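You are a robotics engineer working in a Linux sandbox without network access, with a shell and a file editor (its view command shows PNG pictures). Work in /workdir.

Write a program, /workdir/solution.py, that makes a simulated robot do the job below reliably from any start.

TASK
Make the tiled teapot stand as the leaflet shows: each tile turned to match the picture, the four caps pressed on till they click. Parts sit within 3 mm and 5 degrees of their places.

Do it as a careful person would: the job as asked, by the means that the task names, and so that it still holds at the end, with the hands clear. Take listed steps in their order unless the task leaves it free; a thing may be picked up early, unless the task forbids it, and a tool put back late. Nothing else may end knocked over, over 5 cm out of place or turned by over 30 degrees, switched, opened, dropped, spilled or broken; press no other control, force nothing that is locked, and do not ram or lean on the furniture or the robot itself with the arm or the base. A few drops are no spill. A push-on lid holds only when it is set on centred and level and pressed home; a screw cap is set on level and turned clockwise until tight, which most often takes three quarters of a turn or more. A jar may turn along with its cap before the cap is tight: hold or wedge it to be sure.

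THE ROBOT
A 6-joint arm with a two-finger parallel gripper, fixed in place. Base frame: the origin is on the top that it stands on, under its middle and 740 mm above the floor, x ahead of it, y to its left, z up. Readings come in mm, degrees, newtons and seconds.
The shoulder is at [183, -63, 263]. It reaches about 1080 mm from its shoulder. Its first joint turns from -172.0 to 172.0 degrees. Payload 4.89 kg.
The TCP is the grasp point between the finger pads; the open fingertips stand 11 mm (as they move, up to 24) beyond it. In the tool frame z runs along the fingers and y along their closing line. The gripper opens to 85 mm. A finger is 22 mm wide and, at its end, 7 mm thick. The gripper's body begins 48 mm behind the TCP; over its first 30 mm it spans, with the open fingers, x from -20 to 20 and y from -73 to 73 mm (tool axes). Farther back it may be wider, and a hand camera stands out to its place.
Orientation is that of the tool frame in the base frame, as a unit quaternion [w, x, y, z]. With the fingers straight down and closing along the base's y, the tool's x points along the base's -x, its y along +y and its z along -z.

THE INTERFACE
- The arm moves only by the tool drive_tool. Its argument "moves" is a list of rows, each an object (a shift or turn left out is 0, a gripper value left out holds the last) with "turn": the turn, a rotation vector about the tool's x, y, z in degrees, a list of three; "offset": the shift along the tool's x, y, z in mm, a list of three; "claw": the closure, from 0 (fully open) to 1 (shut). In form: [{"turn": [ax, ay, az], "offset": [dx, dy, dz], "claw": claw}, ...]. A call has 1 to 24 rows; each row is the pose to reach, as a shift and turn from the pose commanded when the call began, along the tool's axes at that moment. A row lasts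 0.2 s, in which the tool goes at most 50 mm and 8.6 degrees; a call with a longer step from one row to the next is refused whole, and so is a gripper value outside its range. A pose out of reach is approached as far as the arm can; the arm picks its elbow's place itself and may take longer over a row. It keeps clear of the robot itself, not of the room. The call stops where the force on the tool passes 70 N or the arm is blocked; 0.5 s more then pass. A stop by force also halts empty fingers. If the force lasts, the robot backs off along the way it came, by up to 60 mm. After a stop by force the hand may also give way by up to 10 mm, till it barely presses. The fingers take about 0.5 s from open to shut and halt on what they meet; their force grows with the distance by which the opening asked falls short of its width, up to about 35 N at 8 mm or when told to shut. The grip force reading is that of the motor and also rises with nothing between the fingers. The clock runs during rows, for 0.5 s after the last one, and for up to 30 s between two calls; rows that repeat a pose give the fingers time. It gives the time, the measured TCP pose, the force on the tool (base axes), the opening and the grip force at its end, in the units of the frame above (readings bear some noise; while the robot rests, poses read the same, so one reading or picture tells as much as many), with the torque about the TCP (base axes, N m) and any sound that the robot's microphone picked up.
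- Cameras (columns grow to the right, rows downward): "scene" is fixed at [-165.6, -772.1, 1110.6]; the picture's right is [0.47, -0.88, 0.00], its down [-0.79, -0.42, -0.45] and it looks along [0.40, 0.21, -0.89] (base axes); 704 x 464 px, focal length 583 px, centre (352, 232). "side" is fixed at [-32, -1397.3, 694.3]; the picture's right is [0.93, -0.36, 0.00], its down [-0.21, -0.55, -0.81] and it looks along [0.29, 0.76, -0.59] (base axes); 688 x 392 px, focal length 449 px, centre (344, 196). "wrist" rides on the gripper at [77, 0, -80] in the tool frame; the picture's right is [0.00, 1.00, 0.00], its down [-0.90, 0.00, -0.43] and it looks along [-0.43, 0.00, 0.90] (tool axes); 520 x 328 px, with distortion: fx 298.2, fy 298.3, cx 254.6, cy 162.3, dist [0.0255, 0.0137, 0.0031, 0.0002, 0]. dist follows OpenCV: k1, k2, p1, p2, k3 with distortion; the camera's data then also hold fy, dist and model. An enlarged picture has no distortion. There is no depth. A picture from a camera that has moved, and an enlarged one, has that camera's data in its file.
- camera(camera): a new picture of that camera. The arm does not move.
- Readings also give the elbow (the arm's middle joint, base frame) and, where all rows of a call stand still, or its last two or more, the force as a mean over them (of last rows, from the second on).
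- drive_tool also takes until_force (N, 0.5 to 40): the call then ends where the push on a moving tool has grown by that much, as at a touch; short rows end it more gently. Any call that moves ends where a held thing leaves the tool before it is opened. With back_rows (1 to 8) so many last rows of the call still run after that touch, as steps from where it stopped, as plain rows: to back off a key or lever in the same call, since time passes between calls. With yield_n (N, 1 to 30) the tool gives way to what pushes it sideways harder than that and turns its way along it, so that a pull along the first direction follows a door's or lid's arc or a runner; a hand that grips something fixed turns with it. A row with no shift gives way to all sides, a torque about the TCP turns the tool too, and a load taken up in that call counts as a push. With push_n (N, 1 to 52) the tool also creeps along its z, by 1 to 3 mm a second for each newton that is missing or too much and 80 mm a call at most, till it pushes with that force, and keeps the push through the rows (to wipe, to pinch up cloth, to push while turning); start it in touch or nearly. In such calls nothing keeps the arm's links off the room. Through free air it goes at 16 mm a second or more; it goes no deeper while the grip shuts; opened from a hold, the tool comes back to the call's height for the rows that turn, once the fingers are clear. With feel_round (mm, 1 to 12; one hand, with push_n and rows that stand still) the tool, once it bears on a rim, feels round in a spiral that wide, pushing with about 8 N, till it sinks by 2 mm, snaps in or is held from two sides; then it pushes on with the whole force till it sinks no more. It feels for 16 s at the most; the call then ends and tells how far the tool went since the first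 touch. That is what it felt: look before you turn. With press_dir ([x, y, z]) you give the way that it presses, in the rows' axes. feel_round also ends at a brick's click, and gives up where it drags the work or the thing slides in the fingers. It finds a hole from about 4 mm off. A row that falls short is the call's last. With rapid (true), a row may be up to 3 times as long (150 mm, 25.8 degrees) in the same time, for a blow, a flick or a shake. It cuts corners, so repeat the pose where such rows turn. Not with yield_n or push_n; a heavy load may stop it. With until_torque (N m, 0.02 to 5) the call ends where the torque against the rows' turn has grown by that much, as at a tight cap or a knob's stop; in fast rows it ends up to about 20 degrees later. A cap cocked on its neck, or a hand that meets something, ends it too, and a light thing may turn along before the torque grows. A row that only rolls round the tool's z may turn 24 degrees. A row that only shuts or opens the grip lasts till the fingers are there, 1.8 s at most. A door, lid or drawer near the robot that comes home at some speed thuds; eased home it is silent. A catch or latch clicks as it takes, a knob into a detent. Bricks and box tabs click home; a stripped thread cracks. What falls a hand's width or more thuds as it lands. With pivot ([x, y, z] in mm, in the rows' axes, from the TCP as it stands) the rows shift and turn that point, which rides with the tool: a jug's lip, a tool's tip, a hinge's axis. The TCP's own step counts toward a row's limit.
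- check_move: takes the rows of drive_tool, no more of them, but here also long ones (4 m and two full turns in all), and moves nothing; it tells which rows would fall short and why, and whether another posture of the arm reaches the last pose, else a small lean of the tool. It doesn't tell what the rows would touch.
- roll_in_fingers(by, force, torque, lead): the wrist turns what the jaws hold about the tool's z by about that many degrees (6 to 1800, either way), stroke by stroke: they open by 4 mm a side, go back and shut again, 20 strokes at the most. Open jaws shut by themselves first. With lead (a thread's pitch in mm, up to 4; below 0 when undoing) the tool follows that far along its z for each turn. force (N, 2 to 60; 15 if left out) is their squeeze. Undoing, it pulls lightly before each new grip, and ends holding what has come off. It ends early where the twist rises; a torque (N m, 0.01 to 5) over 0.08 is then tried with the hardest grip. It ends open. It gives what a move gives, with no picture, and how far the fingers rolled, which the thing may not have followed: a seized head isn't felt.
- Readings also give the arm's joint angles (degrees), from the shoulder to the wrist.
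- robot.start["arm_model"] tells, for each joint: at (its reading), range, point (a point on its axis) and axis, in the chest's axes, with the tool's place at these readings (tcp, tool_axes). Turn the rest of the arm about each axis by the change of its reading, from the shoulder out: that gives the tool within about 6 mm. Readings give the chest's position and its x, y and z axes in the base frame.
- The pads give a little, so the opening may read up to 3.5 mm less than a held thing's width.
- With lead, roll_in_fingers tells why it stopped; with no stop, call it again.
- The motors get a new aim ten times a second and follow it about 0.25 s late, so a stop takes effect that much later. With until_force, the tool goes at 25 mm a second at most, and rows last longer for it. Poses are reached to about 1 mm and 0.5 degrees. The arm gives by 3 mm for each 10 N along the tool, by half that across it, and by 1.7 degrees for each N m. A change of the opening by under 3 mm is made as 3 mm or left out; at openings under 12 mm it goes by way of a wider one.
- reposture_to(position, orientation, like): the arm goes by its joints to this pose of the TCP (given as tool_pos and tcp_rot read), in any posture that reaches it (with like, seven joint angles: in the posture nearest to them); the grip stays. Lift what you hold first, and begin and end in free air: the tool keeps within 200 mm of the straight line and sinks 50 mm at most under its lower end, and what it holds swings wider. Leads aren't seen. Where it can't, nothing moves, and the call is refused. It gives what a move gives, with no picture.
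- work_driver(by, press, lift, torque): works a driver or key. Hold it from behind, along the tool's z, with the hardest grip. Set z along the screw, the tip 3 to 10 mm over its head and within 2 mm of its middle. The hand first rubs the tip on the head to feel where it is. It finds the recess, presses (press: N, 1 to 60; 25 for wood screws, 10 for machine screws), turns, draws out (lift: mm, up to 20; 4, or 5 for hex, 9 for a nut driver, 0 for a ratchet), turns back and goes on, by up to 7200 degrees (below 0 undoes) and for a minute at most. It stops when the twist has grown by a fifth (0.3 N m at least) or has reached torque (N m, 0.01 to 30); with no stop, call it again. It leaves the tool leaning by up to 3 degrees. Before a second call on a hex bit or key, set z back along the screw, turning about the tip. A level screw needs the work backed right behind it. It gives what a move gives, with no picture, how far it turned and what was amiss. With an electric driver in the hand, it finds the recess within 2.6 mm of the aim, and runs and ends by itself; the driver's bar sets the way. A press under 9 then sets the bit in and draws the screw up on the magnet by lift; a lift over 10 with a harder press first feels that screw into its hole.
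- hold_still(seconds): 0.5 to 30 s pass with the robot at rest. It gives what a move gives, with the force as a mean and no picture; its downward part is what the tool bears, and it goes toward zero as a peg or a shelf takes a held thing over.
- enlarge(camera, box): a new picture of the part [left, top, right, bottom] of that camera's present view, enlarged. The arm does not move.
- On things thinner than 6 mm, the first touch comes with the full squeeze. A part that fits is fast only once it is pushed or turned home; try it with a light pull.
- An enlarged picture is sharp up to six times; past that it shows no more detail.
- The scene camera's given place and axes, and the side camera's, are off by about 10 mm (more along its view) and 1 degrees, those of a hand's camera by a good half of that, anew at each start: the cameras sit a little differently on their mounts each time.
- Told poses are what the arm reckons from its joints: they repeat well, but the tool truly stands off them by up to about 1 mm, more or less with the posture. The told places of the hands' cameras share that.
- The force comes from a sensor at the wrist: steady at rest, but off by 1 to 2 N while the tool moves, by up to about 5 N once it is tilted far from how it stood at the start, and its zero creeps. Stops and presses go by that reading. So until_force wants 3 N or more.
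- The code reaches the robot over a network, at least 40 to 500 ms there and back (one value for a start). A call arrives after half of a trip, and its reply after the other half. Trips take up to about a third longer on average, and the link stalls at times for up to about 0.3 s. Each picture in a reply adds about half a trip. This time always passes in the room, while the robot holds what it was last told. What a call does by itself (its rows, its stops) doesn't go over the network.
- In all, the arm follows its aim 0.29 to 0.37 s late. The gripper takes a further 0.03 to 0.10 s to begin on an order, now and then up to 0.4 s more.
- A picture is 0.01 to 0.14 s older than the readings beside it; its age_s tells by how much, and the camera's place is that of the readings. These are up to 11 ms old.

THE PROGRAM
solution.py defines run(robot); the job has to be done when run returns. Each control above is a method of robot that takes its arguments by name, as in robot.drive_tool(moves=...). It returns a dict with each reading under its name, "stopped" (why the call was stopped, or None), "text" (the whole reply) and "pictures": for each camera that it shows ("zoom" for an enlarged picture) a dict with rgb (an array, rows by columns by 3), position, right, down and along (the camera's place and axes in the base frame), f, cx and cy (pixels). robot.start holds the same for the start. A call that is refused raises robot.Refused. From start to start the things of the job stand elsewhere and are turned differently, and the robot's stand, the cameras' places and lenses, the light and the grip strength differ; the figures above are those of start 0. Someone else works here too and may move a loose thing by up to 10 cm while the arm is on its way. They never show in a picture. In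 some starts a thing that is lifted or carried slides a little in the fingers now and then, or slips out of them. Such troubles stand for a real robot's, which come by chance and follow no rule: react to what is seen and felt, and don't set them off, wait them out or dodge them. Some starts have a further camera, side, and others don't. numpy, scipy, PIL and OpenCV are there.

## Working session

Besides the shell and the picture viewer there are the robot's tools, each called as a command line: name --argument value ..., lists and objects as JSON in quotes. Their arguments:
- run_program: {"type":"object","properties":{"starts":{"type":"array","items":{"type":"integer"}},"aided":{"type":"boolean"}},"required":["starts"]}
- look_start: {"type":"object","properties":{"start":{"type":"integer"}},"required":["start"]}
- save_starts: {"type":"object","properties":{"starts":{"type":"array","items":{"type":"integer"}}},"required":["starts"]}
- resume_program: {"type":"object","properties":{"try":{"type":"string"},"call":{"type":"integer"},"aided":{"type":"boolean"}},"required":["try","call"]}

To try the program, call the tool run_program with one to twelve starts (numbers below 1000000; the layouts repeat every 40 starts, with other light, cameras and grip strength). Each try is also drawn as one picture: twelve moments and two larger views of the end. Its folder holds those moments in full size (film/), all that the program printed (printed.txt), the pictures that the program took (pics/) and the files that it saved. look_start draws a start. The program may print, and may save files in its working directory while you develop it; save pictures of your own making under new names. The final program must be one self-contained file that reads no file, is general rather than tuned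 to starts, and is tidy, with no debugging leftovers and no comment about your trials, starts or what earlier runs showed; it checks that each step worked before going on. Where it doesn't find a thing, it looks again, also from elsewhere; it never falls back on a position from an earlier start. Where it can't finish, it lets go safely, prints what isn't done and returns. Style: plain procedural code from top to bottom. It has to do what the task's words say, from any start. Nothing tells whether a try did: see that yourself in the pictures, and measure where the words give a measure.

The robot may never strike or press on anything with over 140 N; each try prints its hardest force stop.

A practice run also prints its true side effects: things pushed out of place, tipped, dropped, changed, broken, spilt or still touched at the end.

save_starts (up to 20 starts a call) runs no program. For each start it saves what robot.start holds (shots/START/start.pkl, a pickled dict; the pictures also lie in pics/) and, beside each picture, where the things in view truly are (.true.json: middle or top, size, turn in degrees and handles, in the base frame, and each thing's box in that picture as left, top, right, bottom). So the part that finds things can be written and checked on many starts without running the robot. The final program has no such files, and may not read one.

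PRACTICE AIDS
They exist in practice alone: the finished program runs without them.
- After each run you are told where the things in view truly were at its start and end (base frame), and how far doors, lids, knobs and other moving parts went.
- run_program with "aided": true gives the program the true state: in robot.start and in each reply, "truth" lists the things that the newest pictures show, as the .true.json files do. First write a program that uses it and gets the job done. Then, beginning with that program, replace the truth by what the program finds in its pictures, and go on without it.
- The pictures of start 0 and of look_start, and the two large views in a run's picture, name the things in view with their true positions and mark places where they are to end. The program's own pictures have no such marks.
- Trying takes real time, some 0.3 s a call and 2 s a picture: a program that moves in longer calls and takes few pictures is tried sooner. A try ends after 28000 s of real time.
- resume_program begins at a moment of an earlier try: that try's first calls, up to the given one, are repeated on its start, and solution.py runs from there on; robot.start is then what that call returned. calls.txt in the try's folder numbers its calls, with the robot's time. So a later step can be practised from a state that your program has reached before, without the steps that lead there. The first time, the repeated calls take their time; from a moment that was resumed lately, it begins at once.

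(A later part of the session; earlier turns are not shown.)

```bash
cd /workdir && cat build.sh && wc -l src/* && cat src/1_motion.py
```

```text
#!/bin/bash
# ./build.sh dev [extra] | final
cd /workdir
if [ "$1" = final ]; then cat src/[0-9]_*.py | grep -v '# DEV$' > solution.py; else cat src/[0-9]_*.py src/dev.py $2 > solution.py; fi
python -m py_compile solution.py && wc -l solution.py
  338 src/1_motion.py
  136 src/2_shapes.py
  140 src/3_vision.py
   88 src/4_spot.py
  233 src/5_look.py
  343 src/6_handle.py
   81 src/7_main.py
   33 src/collect.py
   21 src/dev.py
 1413 total
"""Assembles the tiled teapot stand in the leaflet's order.

Lengths are in mm and angles in degrees. A pose is a 4 x 4 matrix, in the robot's
base frame unless it is said to be in another one.
"""
from functools import lru_cache
from itertools import product, takewhile
from types import SimpleNamespace

import cv2
import numpy as np
from scipy.ndimage import gaussian_filter1d
from scipy.spatial.transform import Rotation

OPEN = 85.0                # the gripper's widest opening
SHUT_HALF = 8.0            # half the thickness of the shut fingertips
TRAVEL_Z = 85.0            # height of the TCP at which a held part clears the stand
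SURVEY_Z = 330.0           # height of the TCP at which the hand clears the leaflet
BASE_TOP, PIN_TOP = 14.0, 36.5
PIN_AT, TILE_PITCH = 82.0, 48.0
LEAFLET_LEAN = 30.0
UP = np.array([0.0, 0.0, 1.0])

arm = SimpleNamespace()    # the robot, its last readings and its calibration
room = SimpleNamespace()   # what has been seen on the table


class Trouble(Exception):
    """A step did not work out."""


# ---------------------------------------------------------------- geometry

def pose(x=0.0, y=0.0, z=0.0, rx=0.0, ry=0.0, rz=0.0):
    """The pose with this shift and this rotation vector."""
    T = np.eye(4)
    T[:3, :3] = cv2.Rodrigues(np.radians([float(rx), float(ry), float(rz)]))[0]
    T[:3, 3] = x, y, z
    return T


def numbers(T):
    """The shift and rotation vector of a pose."""
    return np.r_[T[:3, 3], Rotation.from_matrix(T[:3, :3]).as_rotvec(degrees=True)]


def inv(T):
    return np.linalg.inv(T)


def apply(T, points):
    return np.asarray(points, float) @ T[:3, :3].T + T[:3, 3]


def length(v):
    return np.linalg.norm(v, axis=-1)


def unit(v):
    return v / (length(v)[..., None] + 1e-12)


def wrap(angle, period=360.0):
    return (angle + period / 2) % period - period / 2


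def bearing(v):
    return np.degrees(np.arctan2(v[1], v[0]))


def heading(T):
    """Where the x axis of a pose points, seen from above."""
    return bearing(T[:2, 0])


def tilt(T):
    """The angle between the z axis of a pose and straight up."""
    return np.degrees(np.arccos(np.clip(T[2, 2], -1, 1)))


def apart(A, B):
    """The distance between two poses, seen from above."""
    return length(A[:2, 3] - B[:2, 3])


def downward(place, yaw, lean=(0, 0, 0)):
    """The tool pose with the fingers down and the camera towards yaw, then leant over."""
    return pose(*place, *lean) @ pose(rz=yaw) @ pose(rx=180)


def yaw_and_lean(T):
    """The yaw and lean with which downward gives a tool pose."""
    lean = unit(np.cross(T[:3, 2], UP)) * (180 - tilt(T))
    return heading(pose(0, 0, 0, *-lean) @ T), lean


def at_height(T, z):
    return pose(z=z - T[2, 3]) @ T


def box_corners(low, high):
    return np.array(list(product(*zip(low, high))), float)


def box_distance(points, low, high):
    """How far points lie outside a box; below zero inside it."""
    beyond = np.maximum(np.subtract(low, points), np.subtract(points, high))
    return length(np.maximum(beyond, 0)) + np.minimum(beyond.max(-1), 0)


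# ---------------------------------------------------------------- the arm's shape

def tip_reach(width):
    """How far the fingertips stand beyond the TCP at this opening."""
    return np.sqrt(57.15 ** 2 - (width / 2 - 5.7) ** 2) - 32.95


def arm_frames(angles):
    """A point on each joint's axis, the axes and the tool pose at these joint angles."""
    model = arm.model
    T, points, axes = pose(*arm.chest), [], []
    for point, axis, turn in zip(model["point"], model["axis"], angles - model["at"]):
        points.append(apply(T, point))
        axes.append(T[:3, :3] @ axis)
        step = pose(0, 0, 0, *(axis * turn))
        step[:3, 3] = point - step[:3, :3] @ point
        T = T @ step
    tool = pose(*model["tcp"])
    tool[:3, :3] = model["tool_axes"].T
    return np.array(points), np.array(axes), T @ tool


def solve_joints(T, angles):
    """Joint angles near the given ones that reach T, and the joints' places; or None."""
    for _ in range(25):
        points, axes, tool = arm_frames(angles)
        turn = cv2.Rodrigues(T[:3, :3] @ tool[:3, :3].T)[0].ravel()
        miss = np.r_[T[:3, 3] - tool[:3, 3], 200 * turn]
        if length(miss) < 1.0:
            low, high = arm.model["range"].T
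            inside = (low == high) | ((angles > low + 2) & (angles < high - 2))
            return (angles, points) if inside.all() else None
        J = np.c_[np.cross(axes, tool[:3, 3] - points), 200 * axes].T
        step = np.degrees(J.T @ np.linalg.solve(J @ J.T + 4 * np.eye(6), miss))
        angles = angles + step * min(1, 20 / np.abs(step).max())
    return None


def obstacle_distance(points):
    """How far points are from the leaflet's stand and from the robot's pedestal."""
    distance = box_distance(points, (-165, -190, 55), (165, 105, 100))
    if room.leaflet is None:
        return distance
    sheet = box_distance(apply(inv(room.leaflet @ pose(ry=LEAFLET_LEAN)), points), (0, -213, -10), (20, 213, 303))
    prop = box_distance(apply(inv(room.leaflet), points), (100, -213, -10), (195, 213, 150))
    return np.minimum(distance, np.minimum(sheet, prop))


def hand_balls(T, width):
    """The middles and radii of balls that cover the hand; the first six are the fingers."""
    side = width / 2
    balls = [(0, s * y, z, r) for y, z, r in
             ((side + 3, 12, 11), (side + 6, -10, 14), (side + 12, -35, 20), (44, -66, 22)) for s in (-1, 1)]
    balls = np.array(balls + [(0, 0, -90, 38), (0, 0, -125, 42), (0, 0, -180, 50),
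                              (0, 0, -242, 60), (82, 0, -91, 30)], float)
    return apply(T, balls[:, :3]), balls[:, 3]


def hand_room(T, width):
    """The least gap between the hand, with its camera and what it holds, and the obstacles."""
    middles, radii = hand_balls(T, width)
    gap = (obstacle_distance(middles) - radii).min()
    if arm.held:
        half = half_size(arm.held.kind)
        gap = min(gap, obstacle_distance(apply(T @ arm.held.grip, box_corners(-half, half))).min())
    return gap


def hand_height(T):
    """How far the hand's body and camera are above the stand or any part that may lie there."""
    middles, radii = hand_balls(T, 0)
    over_stand = length(middles[:, :2] - room.middle[:2]) < 135 + radii
    return (middles[:, 2] - radii - np.where(over_stand, 41, 23))[6:].min()


def to_easy_reach(place):
    """The level way from a place to the ring round the robot where the arm works best."""
    out = np.r_[place[:2] - arm.model["point"][0][:2], 0]
    return 560 * unit(out) - out


def follow(path, angles):
    """The joint angles at the end of a path that the arm can follow freely, or None."""
    for T in path:
        solved = solve_joints(T, angles)
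        if solved is None:
            return None
        angles, points = solved
        elbow, wrist1, wrist2 = points[3:6]
        links = np.r_[np.linspace(elbow, wrist1, 7), np.linspace(wrist1, wrist2, 3)]
        if obstacle_distance(links).min() < 75 or links[:, 2].min() < 100:
            return None
    return angles


def posture_for(T):
    """Joint angles that reach T with the elbow up and the wrist over the tool, or None."""
    out = apply(T, (0, 0, -242))[:2] - arm.model["point"][0][:2]
    first = bearing(out) - np.degrees(np.arcsin(min(1, 134 / length(out))))
    raised = np.degrees(np.arcsin(np.clip((length(out) - 120) / 817, 0.2, 0.95)))
    guess = [first, raised, 0, 180 - 2 * raised, 180 - raised, 90, wrap(first - yaw_and_lean(T)[0] + 180)]
    return follow([T], np.array(guess))


def can_be_at(T, width):
    return hand_room(T, width) > 3 and posture_for(T) is not None


# ---------------------------------------------------------------- moving

def line(A, B, step=45.0, turn=8.0):
    """Poses from A (left out) to B, at most one row apart."""
    move = numbers(inv(A) @ B)
    count = int(max(1, np.ceil(length(move[:3]) / step), np.ceil(length(move[3:]) / turn)))
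    return [A @ pose(*(move * (k + 1) / count)) for k in range(count)]


def sweep(A, B, spin, curved, detour, timing):
    """Poses from A to B, straight or curved round the robot, while the hand spins."""
    hub = arm.model["point"][0][:2]
    a, b = complex(*(A[:2, 3] - hub)), complex(*(B[:2, 3] - hub))
    (yaw, lean_a), (_, lean_b) = yaw_and_lean(A), yaw_and_lean(B)
    t = np.linspace(0, 1, 600)
    spot = a + (b - a) * t
    if curved:
        spot = np.interp(t, (0, 1), np.abs([a, b])) * np.exp(1j * np.interp(t, (0, 1), np.angle([a, b])))
    place = np.c_[hub[0] + spot.real, hub[1] + spot.imag, np.interp(t, (0, 1), (A[2, 3], B[2, 3]))]
    place += np.outer(np.interp(t, (0, 0.25, 0.75, 1), (0, 1, 1, 0)), detour)
    turned = spin * np.interp(t, timing, (0, 1))
    effort = np.maximum(length(np.diff(place, axis=0)) / 38,
                        (np.abs(np.diff(turned)) + np.diff(t) * length(lean_b - lean_a)) / 7)
    effort = np.r_[0, np.cumsum(effort + 1e-6)]
    picks = np.searchsorted(effort, np.linspace(0, effort[-1], int(effort[-1]) + 2)[1:-1])
    return [downward(place[k], yaw + turned[k], lean_a + (lean_b - lean_a) * t[k]) for k in picks] + [B]


def rows_for(path):
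    """The rows for a path, with turns that run on past half a circle."""
    rows, turn = [], np.zeros(3)
    for T in path:
        move = numbers(inv(arm.aim) @ T)
        turn = move[3:] - 360 * unit(move[3:]) * (length(move[3:] - turn) > 180)
        rows.append({"offset": move[:3].tolist(), "turn": turn.tolist()})
    return rows


def robot_objection(path):
    """What the robot has against a path, such as that it would meet itself; or nothing."""
    rows = list(takewhile(lambda row: length(row["turn"]) < 290, rows_for(path)))
    picks = np.unique(np.linspace(len(rows) - 1, 0, min(24, len(rows))).round().astype(int))
    text = arm.robot.check_move(moves=[rows[k] for k in picks])["text"]
    if "short by" in text: log("check:", path[-1][:3, 3], text[text.index("("):][:260])  # DEV
    return text if "short by" in text else ""


def note(reply):
    """Keeps the readings of a reply."""
    w, x, y, z = reply["tcp_rot"]
    arm.tool = pose(*reply["tool_pos"], *Rotation.from_quat([x, y, z, w]).as_rotvec(degrees=True))
    arm.angles = np.array(reply["joint angles"], float)
    arm.width = reply["grip_width"]
    arm.force = np.array(reply["ft_force"], float)
    arm.reply = reply
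    dev_note(reply)  # DEV


def drive(path, width=None, **options):
    """Runs the tool along a path. Returns False if it was stopped or fell short."""
    for first in range(0, len(path), 24):
        piece = path[first:first + 24]
        rows = rows_for(piece)
        if width is not None:
            rows[0]["claw"] = float(np.clip(1 - width / OPEN, 0, 1))
        note(arm.robot.drive_tool(moves=rows, **options))
        if arm.reply["stopped"] or "out of reach" in arm.reply["text"]:
            arm.aim = arm.tool
            return False
        arm.aim = piece[-1]
    return True


def routes(A, B):
    """Paths from A to B that keep the hand off the obstacles, the simplest first."""
    spin = wrap(yaw_and_lean(B)[0] - yaw_and_lean(A)[0])
    back = -room.leaflet[:3, 0] if room.leaflet is not None else np.zeros(3)
    easy = unit(to_easy_reach((A[:3, 3] + B[:3, 3]) / 2))
    need = min(12, hand_room(A, arm.width) - 1, hand_room(B, arm.width) - 1)
    for detour, timing, curved, turn in product(
            (0 * UP, 50 * (back + UP), 90 * easy + 40 * UP, 130 * UP, 125 * (back + UP), 130 * easy + 260 * UP),
            ((0, 1), (0.3, 0.7), (0, 0.4), (0.6, 1)), (True, False),
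            (spin, spin - np.copysign(360, spin))):
        path = sweep(A, B, turn, curved, detour, timing)
        if all(hand_room(T, arm.width) > need and hand_height(T) > 10 for T in path):
            yield path


def travel(T, width=None, onward=()):
    """Takes the tool to T through free air, if there is a way there and on through the onward poses."""
    if not can_be_at(T, max(arm.width, width or 0)):
        return False
    start, end = (pose(z=max(0, TRAVEL_Z - P[2, 3], 35 - hand_height(P))) @ P for P in (arm.aim, T))
    rise = line(arm.aim, start) if start[2, 3] > arm.aim[2, 3] + 1 else []
    asked = 0
    for middle in routes(start, end):
        path = rise + middle + line(end, T, step=25)
        if follow([*path, *onward], arm.angles) is None:
            continue
        objection = robot_objection([*path, *onward])
        if not objection:
            if not drive(path + [T], width) and arm.reply["stopped"]:
                raise Trouble("the arm stopped on its way: " + arm.reply["stopped"])
            return arm.aim is T
        asked += 1
        if asked == (2 if "no clear posture" in objection else 20):
            break
    return False


def move(path, width=None):
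    """Runs the tool along a short path that should be free."""
    if not drive(path, width):
        raise Trouble("the arm did not get there: " + (arm.reply["stopped"] or "out of reach"))


def feel_towards(T, force=5.0, step=2.0):
    """Moves slowly towards T till the tool touches something. Returns how far it fell short."""
    drive(line(arm.aim, T, step=step), until_force=force)
    return length(arm.tool[:3, 3] - T[:3, 3])
```

```bash
cd /workdir && cat src/2_shapes.py src/3_vision.py
```

```text
# ---------------------------------------------------------------- what the things look like
# A part's frame has its origin in the part's middle and z up as it sits in the stand.
# A rail lies along x, its full-length half down. A tile's outer side is towards +x, +y.

GREEN, YELLOW, WHITE = (45, 115, 65), (215, 175, 40), (215, 215, 215)
RED, BLUE = (180, 70, 40), (35, 65, 150)
# Weights on log(red, green, blue) by which a material's edge makes a step of at least 1.
SLATE, BRASS, WOOD, PAPER, DARK = (5, -14, 5), (3.3, 2.2, -5.5), (15, -9, -6), (5, -4.5, 4.5), (-1, -1, -1)
TILE_HALF, TILE_THICK = 23.72, 13.0
CAP_HALF = 6.0
TILES = ("flower tile", "border tile", "corner tile")
PARTS = TILES + ("rail", "cap")


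def disc(x, y, radius):
    angle = np.radians(np.arange(0, 360, 5))
    return np.c_[x + radius * np.cos(angle), y + radius * np.sin(angle)]


def petal(root, tip, half_width):
    t = np.linspace(0, 1, 25)
    way = np.subtract(tip, root)
    bulge = np.outer(half_width * np.abs(np.sin(np.pi * t ** 0.8)) ** 0.95, unit(way)[::-1] * (1, -1))
    spine = root + np.outer(t, way)
    return np.r_[spine + bulge, (spine - bulge)[-2:0:-1]]


def lifted(outline, z):
    return np.c_[outline, np.full(len(outline), z)]


def tile_pattern(kind):
    """The painted shapes of a tile as (colour, outline), the undermost first."""
    square = TILE_HALF * np.array([(1, 1), (-1, 1), (-1, -1), (1, -1)])
    if kind == "flower tile":
        rays = disc(0, 0, 1)[::9]
        return ([(GREEN, square)] + [(YELLOW, petal(0.55 * ray, 21.67 * ray, 3.97)) for ray in rays[::2]]
                + [(WHITE, petal(0.2 * ray, 28.67 * ray, 4.11)) for ray in rays[1::2]]
                + [(RED, disc(0, 0, 5.32))])
    if kind == "border tile":
        return ([(BLUE, square), (WHITE, disc(-47.9, 0, 58.65)), (YELLOW, disc(-47.9, 0, 54.3)),
                 (RED, petal((-20.6, 0), (1.38, 0), 3.87))]
                + [(GREEN, petal((-22.5, 0), (-4.2, y), 4.07)) for y in (-15.44, 15.44)]
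                + [(WHITE, disc(17.81, y, 2.2)) for y in (-14.47, 0, 14.47)])
    return ([(BLUE, square), (WHITE, disc(-48.3, -48.3, 59.2)), (YELLOW, disc(-48.3, -48.3, 54.84))]
            + [(WHITE, petal((-4.7, -4.7), tip, 3.64)) for tip in ((17.6, 17.6), (15.17, -2), (-2, 15.17))]
            + [(RED, disc(-4.8, -4.8, 2.92))])


@lru_cache(None)
def tile_face(kind):
    """A tile's face in the middle of a white picture 64 mm wide, at 10 pixels to the mm."""
    face = np.full((640, 640, 3), WHITE, np.uint8)
    for colour, outline in tile_pattern(kind):
        cv2.fillPoly(face, [np.round(outline * 10 + 319.5).astype(np.int32)], colour)
    beside = np.abs(np.arange(640) - 319.5) > 10 * TILE_HALF
    face[beside] = face[:, beside] = WHITE
    return face.astype(np.float32)


def turned_body(x, y, profile):
    """Points on a round body, from its (radius, height) pairs."""
    return np.vstack([lifted(disc(x, y, radius), z) for radius, z in profile])


def rounded_box(low, high, radius):
    ways = unit(np.array(list(product((-1, 0, 1), repeat=3)), float))
    return (box_corners(np.add(low, radius), np.subtract(high, radius))[:, None] + radius * ways).reshape(-1, 3)


@lru_cache(None)
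def bodies(kind):
    """The convex pieces that a thing is made of, as (points, material)."""
    if kind == "leaflet":
        return [(apply(pose(ry=LEAFLET_LEAN), box_corners((0, -210, 0), (0, 210, 300))), PAPER)]
    if kind == "base":
        pin = ((3, BASE_TOP), (3, PIN_TOP - 1.5), (2, PIN_TOP))
        return ([(rounded_box((-97, -97, 0), (97, 97, BASE_TOP), 0.8), SLATE)]
                + [(turned_body(x, y, pin), BRASS) for x, y in product((-PIN_AT, PIN_AT), repeat=2)])
    if kind == "rail":
        return [(rounded_box((-91, -9, -7), (91, 9, 0), 0.6), WOOD),
                (rounded_box((-72.6, -9, -7), (72.6, 9, 7), 0.6), WOOD)]
    if kind == "cap":
        profile = ((7.5, -CAP_HALF), (7.92, -5.6), (7.92, 4.4), (7.4, 4.8), (4, 5.4), (0, 5.8))
        return [(turned_body(0, 0, profile), BRASS)]
    half = np.array([TILE_HALF, TILE_HALF, TILE_THICK / 2])
    return [(box_corners(-half, half), None)]


@lru_cache(None)
def half_size(kind):
    return np.abs(shell(kind, np.eye(4))).max(0)


def shell(kind, T):
    """Points that span a thing at T."""
    return apply(T, np.vstack([points for points, _ in bodies(kind)]))


def walk_round(ring, spacing):
    """Evenly spaced points on a closed line, and the line's direction at each."""
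    sides = np.roll(ring, -1, axis=0) - ring
    ends = np.cumsum(length(sides))
    walked = np.arange(spacing / 2, ends[-1], spacing)
    k = np.searchsorted(ends, walked)
    return ring[k] + sides[k] - unit(sides[k]) * (ends[k] - walked)[:, None], unit(sides[k])


@lru_cache(None)
def markings(kind):
    """Paint edges and hole rims on a part's flat faces: rows of point, direction, colour step."""
    rows = [np.zeros((0, 9))]
    holes = {"rail": [(x, 3.6, z) for x in (-PIN_AT, PIN_AT) for z in (0, -7)], "cap": [(0, 3.25, -CAP_HALF)]}
    for x, radius, z in holes.get(kind, ()):
        points, ways = walk_round(lifted(disc(x, 0, radius), z)[::1 if z == 0 else -1], 0.7)
        rows.append(np.c_[points, ways, np.tile(DARK, (len(points), 1)) * (0.6 if kind == "cap" else 2)])
    for _, outline in tile_pattern(kind)[1:] if kind in TILES else ():
        points, ways = walk_round(lifted(outline, TILE_THICK / 2), 1.5)
        inward = ways[:, 1::-1] * (-1, 1)
        probes = np.array([points[:, :2] + inward * step for step in (0.9, 0.25, -0.25, -0.9)])
        column, row = np.clip(probes * 10 + 320, 0, 639).astype(int).transpose(2, 0, 1)
        deep, inside, outside, far = np.log(tile_face(kind)[row, column])
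        plain = (length(deep - inside) + length(far - outside) == 0) & (length(inside - outside) > 0)
        rows.append(np.c_[points, ways, 14 * unit(inside - outside)][plain])
    return np.vstack(rows)


def finger_bodies(width):
    """Boxes round the fingers and their links, in the tool frame."""
    side, tip = width / 2, tip_reach(width)
    pad = np.r_[box_corners((-12, side - 0.5, tip - 40), (12, side + 9, tip + 0.7)),
                box_corners((-13, side, tip - 40), (13, side + 17, tip - 30))]
    link = box_corners((-20, side - 3, -55), (20, side + 35, tip - 36))
    return [points * (1, sign, 1) for points in (pad, link) for sign in (-1, 1)]


# ---------------------------------------------------------------- pictures

def as_view(picture):
    """A picture of the hand camera with its lens, its told pose and the hand's state."""
    axes = np.transpose([picture["right"], picture["down"], picture["along"]])
    view = SimpleNamespace(rgb=np.asarray(picture["rgb"], np.float32), focal=picture["f"],
                           centre=np.array([picture["cx"], picture["cy"]]) - 0.5,
                           told=pose(*picture["position"], *Rotation.from_matrix(axes).as_rotvec(degrees=True)))
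    view.size = np.array(view.rgb.shape[1::-1])
    view.light = (view.rgb + 6) ** 2.2
    view.clear = np.pad(np.ones(view.size[::-1] - 4, np.uint8), 2)
    for points in finger_bodies(arm.width):
        hide(view, apply(arm.tool, points))
    return view


def camera_of(view):
    return view.told @ arm.camera_fix


def project(view, points, camera=None):
    """The pixels at which points are seen, and the pixels to the mm there."""
    local = apply(inv(camera_of(view) if camera is None else camera), points)
    scale = view.focal / np.maximum(local[..., 2], 5)
    return local[..., :2] * scale[..., None] + view.centre, scale


def hide(view, points):
    """Leaves what lies behind a convex body out of all that is measured in a view."""
    cv2.fillConvexPoly(view.clear, cv2.convexHull(project(view, points)[0].round().astype(np.int32)), 0)


def sample(image, pixels):
    return cv2.remap(image, pixels.astype(np.float32), None, cv2.INTER_LINEAR, borderMode=cv2.BORDER_REPLICATE)


def take_view(points=None, margin=6.0):
    """A new picture from the hand camera, enlarged round the points if any are given."""
    lens = SimpleNamespace(**{**vars(arm.lens), "told": arm.tool @ arm.camera_mount})
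    low, size = np.zeros(2), lens.size
    if points is not None:
        pixels, scale = project(lens, points)
        low = np.clip(pixels.min(0) - margin * scale.max(), 0, lens.size)
        high = np.clip(pixels.max(0) + margin * scale.max(), 0, lens.size)
        size = lens.size * max(1 / 6, *((high - low) / lens.size))
        low = np.clip((low + high - size) / 2, 0, lens.size - size)
    reply = arm.robot.enlarge(camera="wrist", box=[int(round(edge)) for edge in (*low, *(low + size))])
    dev_shot(reply)  # DEV
    return as_view(reply["pictures"]["zoom"])


# ---------------------------------------------------------------- measuring a pose by edges

def visible_edges(kind, T, view):
    """The edges that a view should show of a thing at T, in rows like those of markings."""
    eye = apply(inv(T), camera_of(view)[:3, 3])
    marks = markings(kind)
    rows = [marks[unit(eye - marks[:, :3])[:, 2] * np.where(marks[:, 2] < 0, -1, 1) > 0.3]]
    pieces = [(points[cv2.convexHull(project(view, apply(T, points))[0].astype(np.float32),
                                     clockwise=True, returnPoints=False).ravel()], material)
              for points, material in bodies(kind) if material is not None]
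    for ring, material in pieces:
        points, ways = walk_round(ring, np.sqrt(length(np.ptp(ring, axis=0))) / 5)
        outer = np.ones(len(points), bool)
        for other, other_material in pieces:
            if other_material is material and other is not ring:
                border = project(view, apply(T, other))[0].astype(np.float32)
                outer &= [cv2.pointPolygonTest(border, pixel, True) < 0.5
                          for pixel in project(view, apply(T, points))[0]]
        rows.append(np.c_[points, ways, np.tile(material, (len(points), 1))][outer])
    return np.vstack(rows)


def find_edges(kind, T, view, reach):
    """Seeks each edge of a thing at T in a view, up to reach mm to either side."""
    points, ways, colours = np.split(visible_edges(kind, T, view), 3, axis=1)
    pixels, scale = project(view, apply(T, points))
    along = unit(project(view, apply(T, points + 0.1 * ways))[0] - pixels)
    outward = along[:, ::-1] * (-1, 1)
    step = max(0.5, reach * np.median(scale) / 14)
    offsets = step * np.arange(-20, 21)
    track = pixels[:, None] + offsets[:, None] * outward[:, None]
    soft = cv2.GaussianBlur(view.light, (0, 0), min(step + 0.3, 6))
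    light = sum(sample(soft, track + 2 * k * step * along[:, None]) for k in range(-2, 3))

    shade = (np.log(light) * colours[:, None]).sum(2) / 2.2
    drop = -gaussian_filter1d(shade, 1.5, axis=1, order=1)
    clear = cv2.erode(sample(view.clear, track), np.ones((1, 9), np.uint8)) > 0
    peak = clear & (drop >= np.roll(drop, 1, axis=1)) & (drop >= np.roll(drop, -1, axis=1))
    nearness = np.exp(-(offsets / max(1.5, reach * np.median(scale))) ** 2)
    best = (np.sqrt(np.maximum(drop, 0)) * peak * nearness)[:, 6:-6].argmax(1) + 6
    around = np.arange(len(best))[:, None], best[:, None] + np.arange(-6, 7)

    window = light[around]
    slope = np.maximum((np.diff(window, axis=1) * (window[:, -1:] - window[:, :1])).sum(2), 0).astype(float) ** 2
    shift = offsets[best] + step * slope @ np.arange(-5.5, 6) / (slope.sum(1) + 1e-9)
    seen = clear[:, 20]
    found = seen & peak[around][:, 6] & (shade[around][:, 0] - shade[around][:, -1] > 1)
    return SimpleNamespace(view=view, points=points[found], outward=outward[found], scale=scale[found],
                           pixels=(pixels + shift[:, None] * outward)[found], seen=seen.sum(), total=len(seen))


def edge_misses(edge_sets, T, change):
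    """How far (mm) found edges lie off a thing at T, with T and the camera changed a little."""
    return np.concatenate([
        ((project(e.view, apply(T @ pose(*change[:6]), e.points), camera_of(e.view) @ pose(*change[6:]))[0]
          - e.pixels) * e.outward).sum(1) / e.scale for e in edge_sets])


def measure(kind, T, views, reach, slack, camera_slack=(0,) * 6, fine=0.6):
    """Fits a thing, guessed to be within reach mm of T, to its edges in the views.

    slack is how far each shift and turn of T may be off. Returns the pose and the
    share of the thing's edges that are seen where they should be. With camera_slack
    it also corrects the camera's place on the hand.
    """
    change = np.zeros(12)
    slack = np.r_[slack, camera_slack]
    free = np.flatnonzero(slack)
    for stage in np.geomspace(reach, fine, 3 + int(1.5 * np.log2(reach / fine))):
        edge_sets = [find_edges(kind, T @ pose(*change[:6]), view, stage) for view in views]
        scale = np.concatenate([e.scale for e in edge_sets])
        if len(scale) < 15:
            return T, 0.0
        blur = np.hypot(stage / 4, 0.3 / scale)
        misses = edge_misses(edge_sets, T, change)
        J = np.transpose([(edge_misses(edge_sets, T, change + 0.01 * nudge) - misses) / 0.01
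                          for nudge in np.eye(12)[free]])
        for _ in range(6):
            weighted = J.T * 40 * len(views) / len(misses) / (blur ** 2 + misses ** 2)
            change[free] -= np.linalg.solve(weighted @ J + np.diag(slack[free] ** -2.0),
                                            weighted @ misses + change[free] / slack[free] ** 2)
            misses = edge_misses(edge_sets, T, change)
        arm.camera_fix = arm.camera_fix @ pose(*change[6:])
        change[6:] = 0
    expected = sum(max(e.seen, 0.4 * e.total) for e in edge_sets)
    DEV.last = edge_sets, misses  # DEV
    return T @ pose(*change[:6]), np.sum(np.abs(misses) < np.hypot(fine / 2, 0.7 / scale)) / expected
```

```bash
cd /workdir && cat src/4_spot.py src/5_look.py
```

```text
# ---------------------------------------------------------------- spotting things

CELL = 2.0                 # the size of a pixel in a plan view


def plan_view(views, middle, radius, z):
    """The views laid onto the level plane at height z, as if seen from straight above."""
    steps = np.arange(-radius, radius + 1, CELL)
    places = np.dstack(np.meshgrid(middle[0] + steps, middle[1] + steps, z))
    rgb, weight = 0, 0
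    for view in views:
        pixels = project(view, places)[0]
        steepness = unit(camera_of(view)[:3, 3] - places)[..., 2]
        share = sample(view.clear, pixels) * (steepness > 0.62) * steepness ** 12
        shrink = CELL * view.focal / (camera_of(view)[2, 3] - z)
        rgb = rgb + share[..., None] * sample(cv2.GaussianBlur(view.rgb, (0, 0), 0.35 * shrink), pixels)
        weight = weight + share
    rgb = (rgb / (weight[..., None] + 1e-9)).astype(np.float32)
    shades = np.where(weight[..., None] > 0, np.log(rgb + 10), np.nan).astype(np.float32)
    return SimpleNamespace(places=places, rgb=rgb, shades=shades, known=weight > 0)


def outline_probes(kind):
    """Pairs of points just inside and outside a thing's outline."""
    if kind == "leaflet":
        return [((6, y), (-8, y)) for y in np.linspace(-200, 200, 21)]
    if kind == "cap":
        return [(3 * ray, 16 * ray) for ray in disc(0, 0, 1)[::6]]
    if kind == "base":
        side = [((90, y), (106, y)) for y in np.linspace(-80, 80, 6)]
        return np.r_[side, np.flip(side, 2), np.negative(side), -np.flip(side, 2)]
    side = [((x, 3), (x, 17)) for x in np.linspace(-80, 80, 9)] + [((84, y), (99, y)) for y in (-3, 3)]
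    return np.r_[side, np.negative(side)]


def outline_scores(kind, plan):
    """For each heading, how well a thing's outline fits at each place of a plan view."""
    probes = outline_probes(kind)
    layer = cv2.GaussianBlur(plan.shades @ np.float32(bodies(kind)[0][1]), (3, 3), 1) / 2
    size, rim = len(layer), 110
    layer = np.pad(layer, rim, constant_values=np.nan)
    for yaw in range(0, {"leaflet": 360, "base": 90, "rail": 180, "cap": 1}[kind], 3):
        cells = np.round(probes @ pose(rz=yaw)[:2, :2].T / CELL).astype(int) + rim
        score = np.zeros((size, size), np.float32)
        for (x0, y0), (x1, y1) in cells:
            step = layer[y0:y0 + size, x0:x0 + size] - layer[y1:y1 + size, x1:x1 + size]
            score += cv2.patchNaNs(step, 0).clip(-1, 1)
        yield yaw, score / len(cells)


def pattern_scores(kind, plan):
    """For each heading, how well a tile's pattern matches at each place of a plan view."""
    cells = CELL * np.dstack(np.meshgrid(np.arange(-12, 13), np.arange(-12, 13)))
    inside = (length(cells) < 24.5).astype(np.float32)
    emphasis = np.eye(3, dtype=np.float32) - 0.17
    picture = plan.rgb @ emphasis
    spread = cv2.filter2D(picture ** 2, -1, inside) - cv2.filter2D(picture, -1, inside) ** 2 / inside.sum()
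    spread = np.sqrt(spread.sum(2) + 12 ** 2 * inside.sum())
    whole = cv2.filter2D(plan.known.astype(np.float32), -1, inside) > 0.95 * inside.sum()
    face = cv2.GaussianBlur(tile_face(kind), (0, 0), 13) @ emphasis
    for yaw in range(0, 90 if kind == "flower tile" else 360, 9):
        pattern = sample(face, cells @ pose(rz=yaw)[:2, :2] * 10 + 319.5)
        pattern = (pattern - pattern[inside > 0].mean(0)) * inside[..., None]
        match = cv2.matchTemplate(picture, pattern / np.linalg.norm(pattern), cv2.TM_CCORR)
        yield yaw, np.pad(match, 12) * whole / spread


def covers(kind, T, places, margin):
    """Whether places lie within a margin of a thing at T, seen from above."""
    return (np.abs(apply(inv(pose(*T[:3, 3], rz=heading(T))), places)) < half_size(kind) + margin)[..., :2].all(-1)


def spot(kind, plan, least=0.55):
    """Rough poses of the things of a kind in a plan view, as (score, pose), the best first."""
    best, yaws = np.zeros((2, *plan.known.shape), np.float32)
    for yaw, score in (pattern_scores if kind in TILES else outline_scores)(kind, plan):
        score = cv2.GaussianBlur(score, (0, 0), 0.5 if kind in TILES else 1.2)
        yaws[score > best] = yaw
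        best = np.maximum(best, score)
    found = []
    while best.max() > least and len(found) < 12:
        cell = np.unravel_index(best.argmax(), best.shape)
        T = pose(*plan.places[cell], rz=yaws[cell])
        found.append((best[cell], T))
        best[covers(kind, T, plan.places, 8)] = 0
    return found


# ---------------------------------------------------------------- looking round

LEVEL = (20, 20, 0, 0, 0, 5)     # the slack of a thing that stands flat on the table
LYING_AT = {"rail": 14, "cap": 9, **dict.fromkeys(TILES, 20)}     # usual height of what is spotted


def yaws_near(yaw, step=30):
    return sorted(yaw + np.arange(-180, 180, step), key=lambda other: abs(other - yaw))


def present_yaw():
    return yaw_and_lean(arm.aim)[0]


def look_at(point, distance, yaws, sideways=0.0):
    """Brings the hand camera this far from a point, at the first yaw that the arm can get to."""
    in_view = apply(arm.camera_mount @ arm.camera_fix, (sideways, -0.06 * distance, distance))
    axis = np.cross(UP, unit(to_easy_reach(point)))
    for lean, yaw in sorted(product((0, 10, 20, 30), enumerate(yaws)), key=lambda way: way[0] + 2.5 * way[1][0]):
        T = downward(point, yaw[1], lean * axis) @ pose(*-in_view)
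        if room.leaflet is None:
            T = at_height(T, max(T[2, 3], SURVEY_Z))
        if hand_room(T, OPEN) > 10 and travel(T, None if arm.held else OPEN):
            return True
    return False


def survey():
    """Pictures of the whole work area from above; from other places at each call."""
    room.surveys += 1
    DEV.tag = "survey"  # DEV
    first = bearing(arm.aim[:3, 3] - room.middle) + 17 * room.surveys
    views = []
    for radius, turns in ((400, range(0, 360, 36)), (130, range(315, 0, -90))):
        for turn in turns:
            point = apply(pose(*room.middle, rz=first + turn), (radius, 0, 0))
            if obstacle_distance(point + 70 * UP) > -40 and look_at(point, 430, yaws_near(first + turn + 180, 45)):
                views.append(take_view())
    return views


def find_base_and_leaflet(views):
    """Finds the base, and the leaflet on its stand, which the arm has to keep clear of.

    The base's x axis is made to point away from one who reads the leaflet.
    """
    def best_fit(kind, z, radius):
        rough = spot(kind, plan_view(views, room.middle, radius, 7), 0.4)[:8]
        fits = [measure(kind, at_height(T, z), views, 30, LEVEL, fine=10) for _, T in rough]
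        T, quality = max(fits, key=lambda fit: fit[1], default=(None, 0))
        log(kind, [round(float(q), 2) for _, q in fits], numbers(T) if quality else None)  # DEV
        if quality < 0.35:
            raise Trouble(f"the {kind} is not to be seen")
        return T

    base = best_fit("base", 0, 450)
    room.middle = base[:3, 3]
    room.leaflet = best_fit("leaflet", 6, 500)
    away = heading(room.leaflet)
    room.base = pose(*room.middle, rz=away + wrap(heading(base) - away, 90))


def base_views(yaw, sideways=0.0):
    """A picture of the base from above, without what is on it or in the hand; or none."""
    DEV.tag = "base"  # DEV
    if not look_at(apply(room.base, BASE_TOP * UP), 320, yaws_near(yaw), sideways):
        return []
    view = take_view(shell("base", room.base), 15)
    for place in room.places:
        if place.seen is not None:
            hide(view, shell(place.kind, room.base @ place.seen))
    if arm.held:
        hide(view, shell(arm.held.kind, arm.tool @ arm.held.grip))
    return [view]


def measure_base(reach):
    """Measures the base from all four sides."""
    views = [view for yaw in square_yaw() + np.arange(0, 360, 90) for view in base_views(yaw)]
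    T, quality = measure("base", room.base, views, reach, LEVEL) if views else (None, 0)
    if quality < 0.5:
        raise Trouble("the base is not to be seen")
    room.base = T


def calibrate():
    """Finds how the camera sits on the hand, from pictures of the base from all sides."""
    views, first = [], square_yaw()
    for yaw in first + np.arange(0, 360, 90):
        views += base_views(yaw, -80) + base_views(yaw, 80)
        pin = apply(pose(*room.base[:3, 3], rz=yaw), (PIN_AT, PIN_AT, 25))
        DEV.tag = "pin"  # DEV
        if look_at(pin, 160, yaws_near(yaw + 45)):
            views.append(take_view(pin[None], 28))
    for reach in (25, 2):
        T, quality = measure("base", room.base, views, reach, (20, 20, 0, 0.1, 0.1, 5), (7, 7, 7, 1, 1, 1))
        room.base = T
        log("calibrated", numbers(T), quality, numbers(arm.camera_fix), len(views))  # DEV
    if quality < 0.45:
        raise Trouble("the pictures of the base do not agree")


def square_yaw():
    """The yaw nearest to the present one that is square to the base."""
    return present_yaw() + wrap(heading(room.base) - present_yaw(), 90)


def spot_loose(kind, view, middle, radius):
    """Like spot, for the parts in a view that are not yet in the stand."""
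    hide(view, shell("leaflet", room.leaflet))
    fitted = [room.base @ place.seen for place in room.places if place.seen is not None]
    return [(score, T) for score, T in spot(kind, plan_view([view], middle, radius, LYING_AT[kind]), 0.6)
            if all(apart(T, other) > 10 for other in fitted)]


def add_hint(kind, T, score):
    """Notes where a part of a kind may lie. A score of 2 is for one that has been measured."""
    rivals = [hint for hint in room.hints if hint.kind == kind and apart(hint.pose, T) < 14]
    if all(hint.score <= score for hint in rivals):
        room.hints = [hint for hint in room.hints if all(hint is not rival for rival in rivals)]
        room.hints.append(SimpleNamespace(kind=kind, pose=T, score=score))


def gather_hints(views):
    """Notes what the survey's pictures show of loose parts and of free table."""
    room.hints = []
    wanted = {place.kind for place in room.places if place.seen is None}
    for view, kind in product(views, wanted):
        for score, T in spot_loose(kind, view, apply(camera_of(view), 400 * UP), 330):
            add_hint(kind, T, score - 0.2 * covers("base", room.base, T[:3, 3], 0))
    room.plan = plan_view(views, room.middle, 560, 0)


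def ways_to_lie(kind):
    """The ways in which a part may lie, as poses from the rough one, with the slack of each."""
    if kind in TILES:
        return [(pose(0, 0, 0, *lean, 0) @ pose(z=-TILE_THICK / 2), (6, 6, 6, 10, 10, 8))
                for lean in [(0, 0), *disc(0, 0, 17)[::12]]]
    if kind == "rail":
        return [(pose(rx=roll), (8, 6, 6, 3, 3, 3)) for roll in (0, 90, 180, 270)]
    rolls = [(0, 0), (0, 180), *product(range(0, 360, 45), (40, 90, 140))]
    return [(pose(rz=yaw) @ pose(ry=roll), (5, 5, 5, *[12 if roll % 180 else 2] * 2, 0)) for yaw, roll in rolls]


def measure_loose(kind, rough, views):
    """The pose of a loose part that best explains the views, and its quality."""
    def evidence(fit):
        return (fit[1] - 0.5) * sum(len(visible_edges(kind, fit[0], view)) for view in views)

    fits = [measure(kind, rough @ lie, views, 6, slack) for lie, slack in ways_to_lie(kind)]
    log("   lies", [(round(tilt(T)), round(q, 2), round(evidence((T, q)))) for T, q in sorted(fits, key=evidence)[::-1][:7]])  # DEV
    return max(fits, key=evidence)


def examine(kind, hint):
    """Looks closely where a part may lie. Returns its pose and the pictures, or None."""
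    DEV.tag = "examine " + kind  # DEV
    yaw = present_yaw()
    if kind == "rail":
        yaw += wrap(heading(hint.pose) + 90 - yaw, 180)
    for _ in range(3 if hint.score > 0.78 else 1):
        if not look_at(hint.pose[:3, 3], 210, yaws_near(yaw), -40):
            return None
        yaw, wide = present_yaw(), take_view()
        found = spot_loose(kind, wide, hint.pose[:3, 3], 200)
        log("examine", kind, hint.pose[:3, 3], round(float(hint.score), 2), [(round(float(s), 2), round(apart(T, hint.pose))) for s, T in found])  # DEV
        if found:
            rough = max(found, key=lambda one: one[0] - min(apart(one[1], hint.pose), 40) / 200)[1]
            views = [take_view(shell(kind, rough), 22)]
            if look_at(rough[:3, 3], 210, yaws_near(yaw), 50):
                views.append(take_view(shell(kind, rough), 22))
            T, quality = measure_loose(kind, rough, views)
            log("   ->", T[:3, 3], "yaw", heading(T), "tilt", tilt(T), "q", quality, dev_truth(kind, T))  # DEV
            if quality > 0.6:
                return T, views
        yaw += 150 if kind == "rail" else 110
    return None


def upset(T, place):
    """By what angle a part at T has to be turned over for its place."""
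    return abs(tilt(T) - tilt(place.pose))


def find_part(place):
    """Finds a loose part for a place, if possible one that lies the right way up."""
    def promise(hint):
        return hint.score if hint.score < 2 or upset(hint.pose, place) < 50 else 0.78 - upset(hint.pose, place) / 1e4

    for fresh in (False, True, True):
        if fresh:
            gather_hints(survey())
        for _ in range(14):
            hints = [hint for hint in room.hints if hint.kind == place.kind
                     and not (hint.score == 2 and place.kind == "rail" and upset(hint.pose, place) > 130)]
            if not hints:
                break
            hint = max(hints, key=promise)
            room.hints = [other for other in room.hints if other is not hint]
            found = examine(place.kind, hint)
            if found:
                add_hint(place.kind, found[0], 2)
                if hint.score == 2 or upset(found[0], place) < 50:
                    return found
    raise Trouble(f"no {place.kind} is to be found")


def greenness(plan):
    return cv2.GaussianBlur(plan.shades[..., 1] - plan.shades[..., 0], (5, 5), 1.5)


def free_spot(radius):
    """Finds a place in easy reach where the table is bare for this radius, and looks at it."""
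    DEV.tag = "free"  # DEV
    places, green = room.plan.places, greenness(room.plan)
    table = np.nanmedian(green[covers("base", room.base, places, 30) & ~covers("base", room.base, places, 10)])
    space = CELL * cv2.distanceTransform(np.pad(np.uint8(green > table - 0.09), 1), cv2.DIST_L2, 5)[1:-1, 1:-1]
    headroom = obstacle_distance(places.reshape(-1, 3) + 60 * UP).reshape(space.shape)
    awkward = np.abs(length(places[..., :2] - arm.model["point"][0][:2]) - 560)
    merit = np.minimum(space, radius + 70) + 0.5 * np.minimum(headroom, 280) - 0.3 * awkward
    merit[(space < radius) | (apply(inv(room.leaflet), places)[..., 0] > -60)] = -np.inf
    for _ in range(6):
        middle = places[np.unravel_index(merit.argmax(), merit.shape)]
        if np.isfinite(merit.max()) and look_at(middle, 200 + 1.5 * radius, yaws_near(present_yaw())):
            plan = plan_view([take_view()], middle, radius, 0)
            green = greenness(plan)[length(plan.places - middle) < radius]
            log("free spot", middle, table, np.nanmin(green), np.nanmedian(green))  # DEV
            if np.nanmin(green) > max(np.nanmedian(green), table - 0.05) - 0.12:
                return middle
        merit[length(places - middle) < 60] = -np.inf
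    raise Trouble("there is no free place on the table")
```

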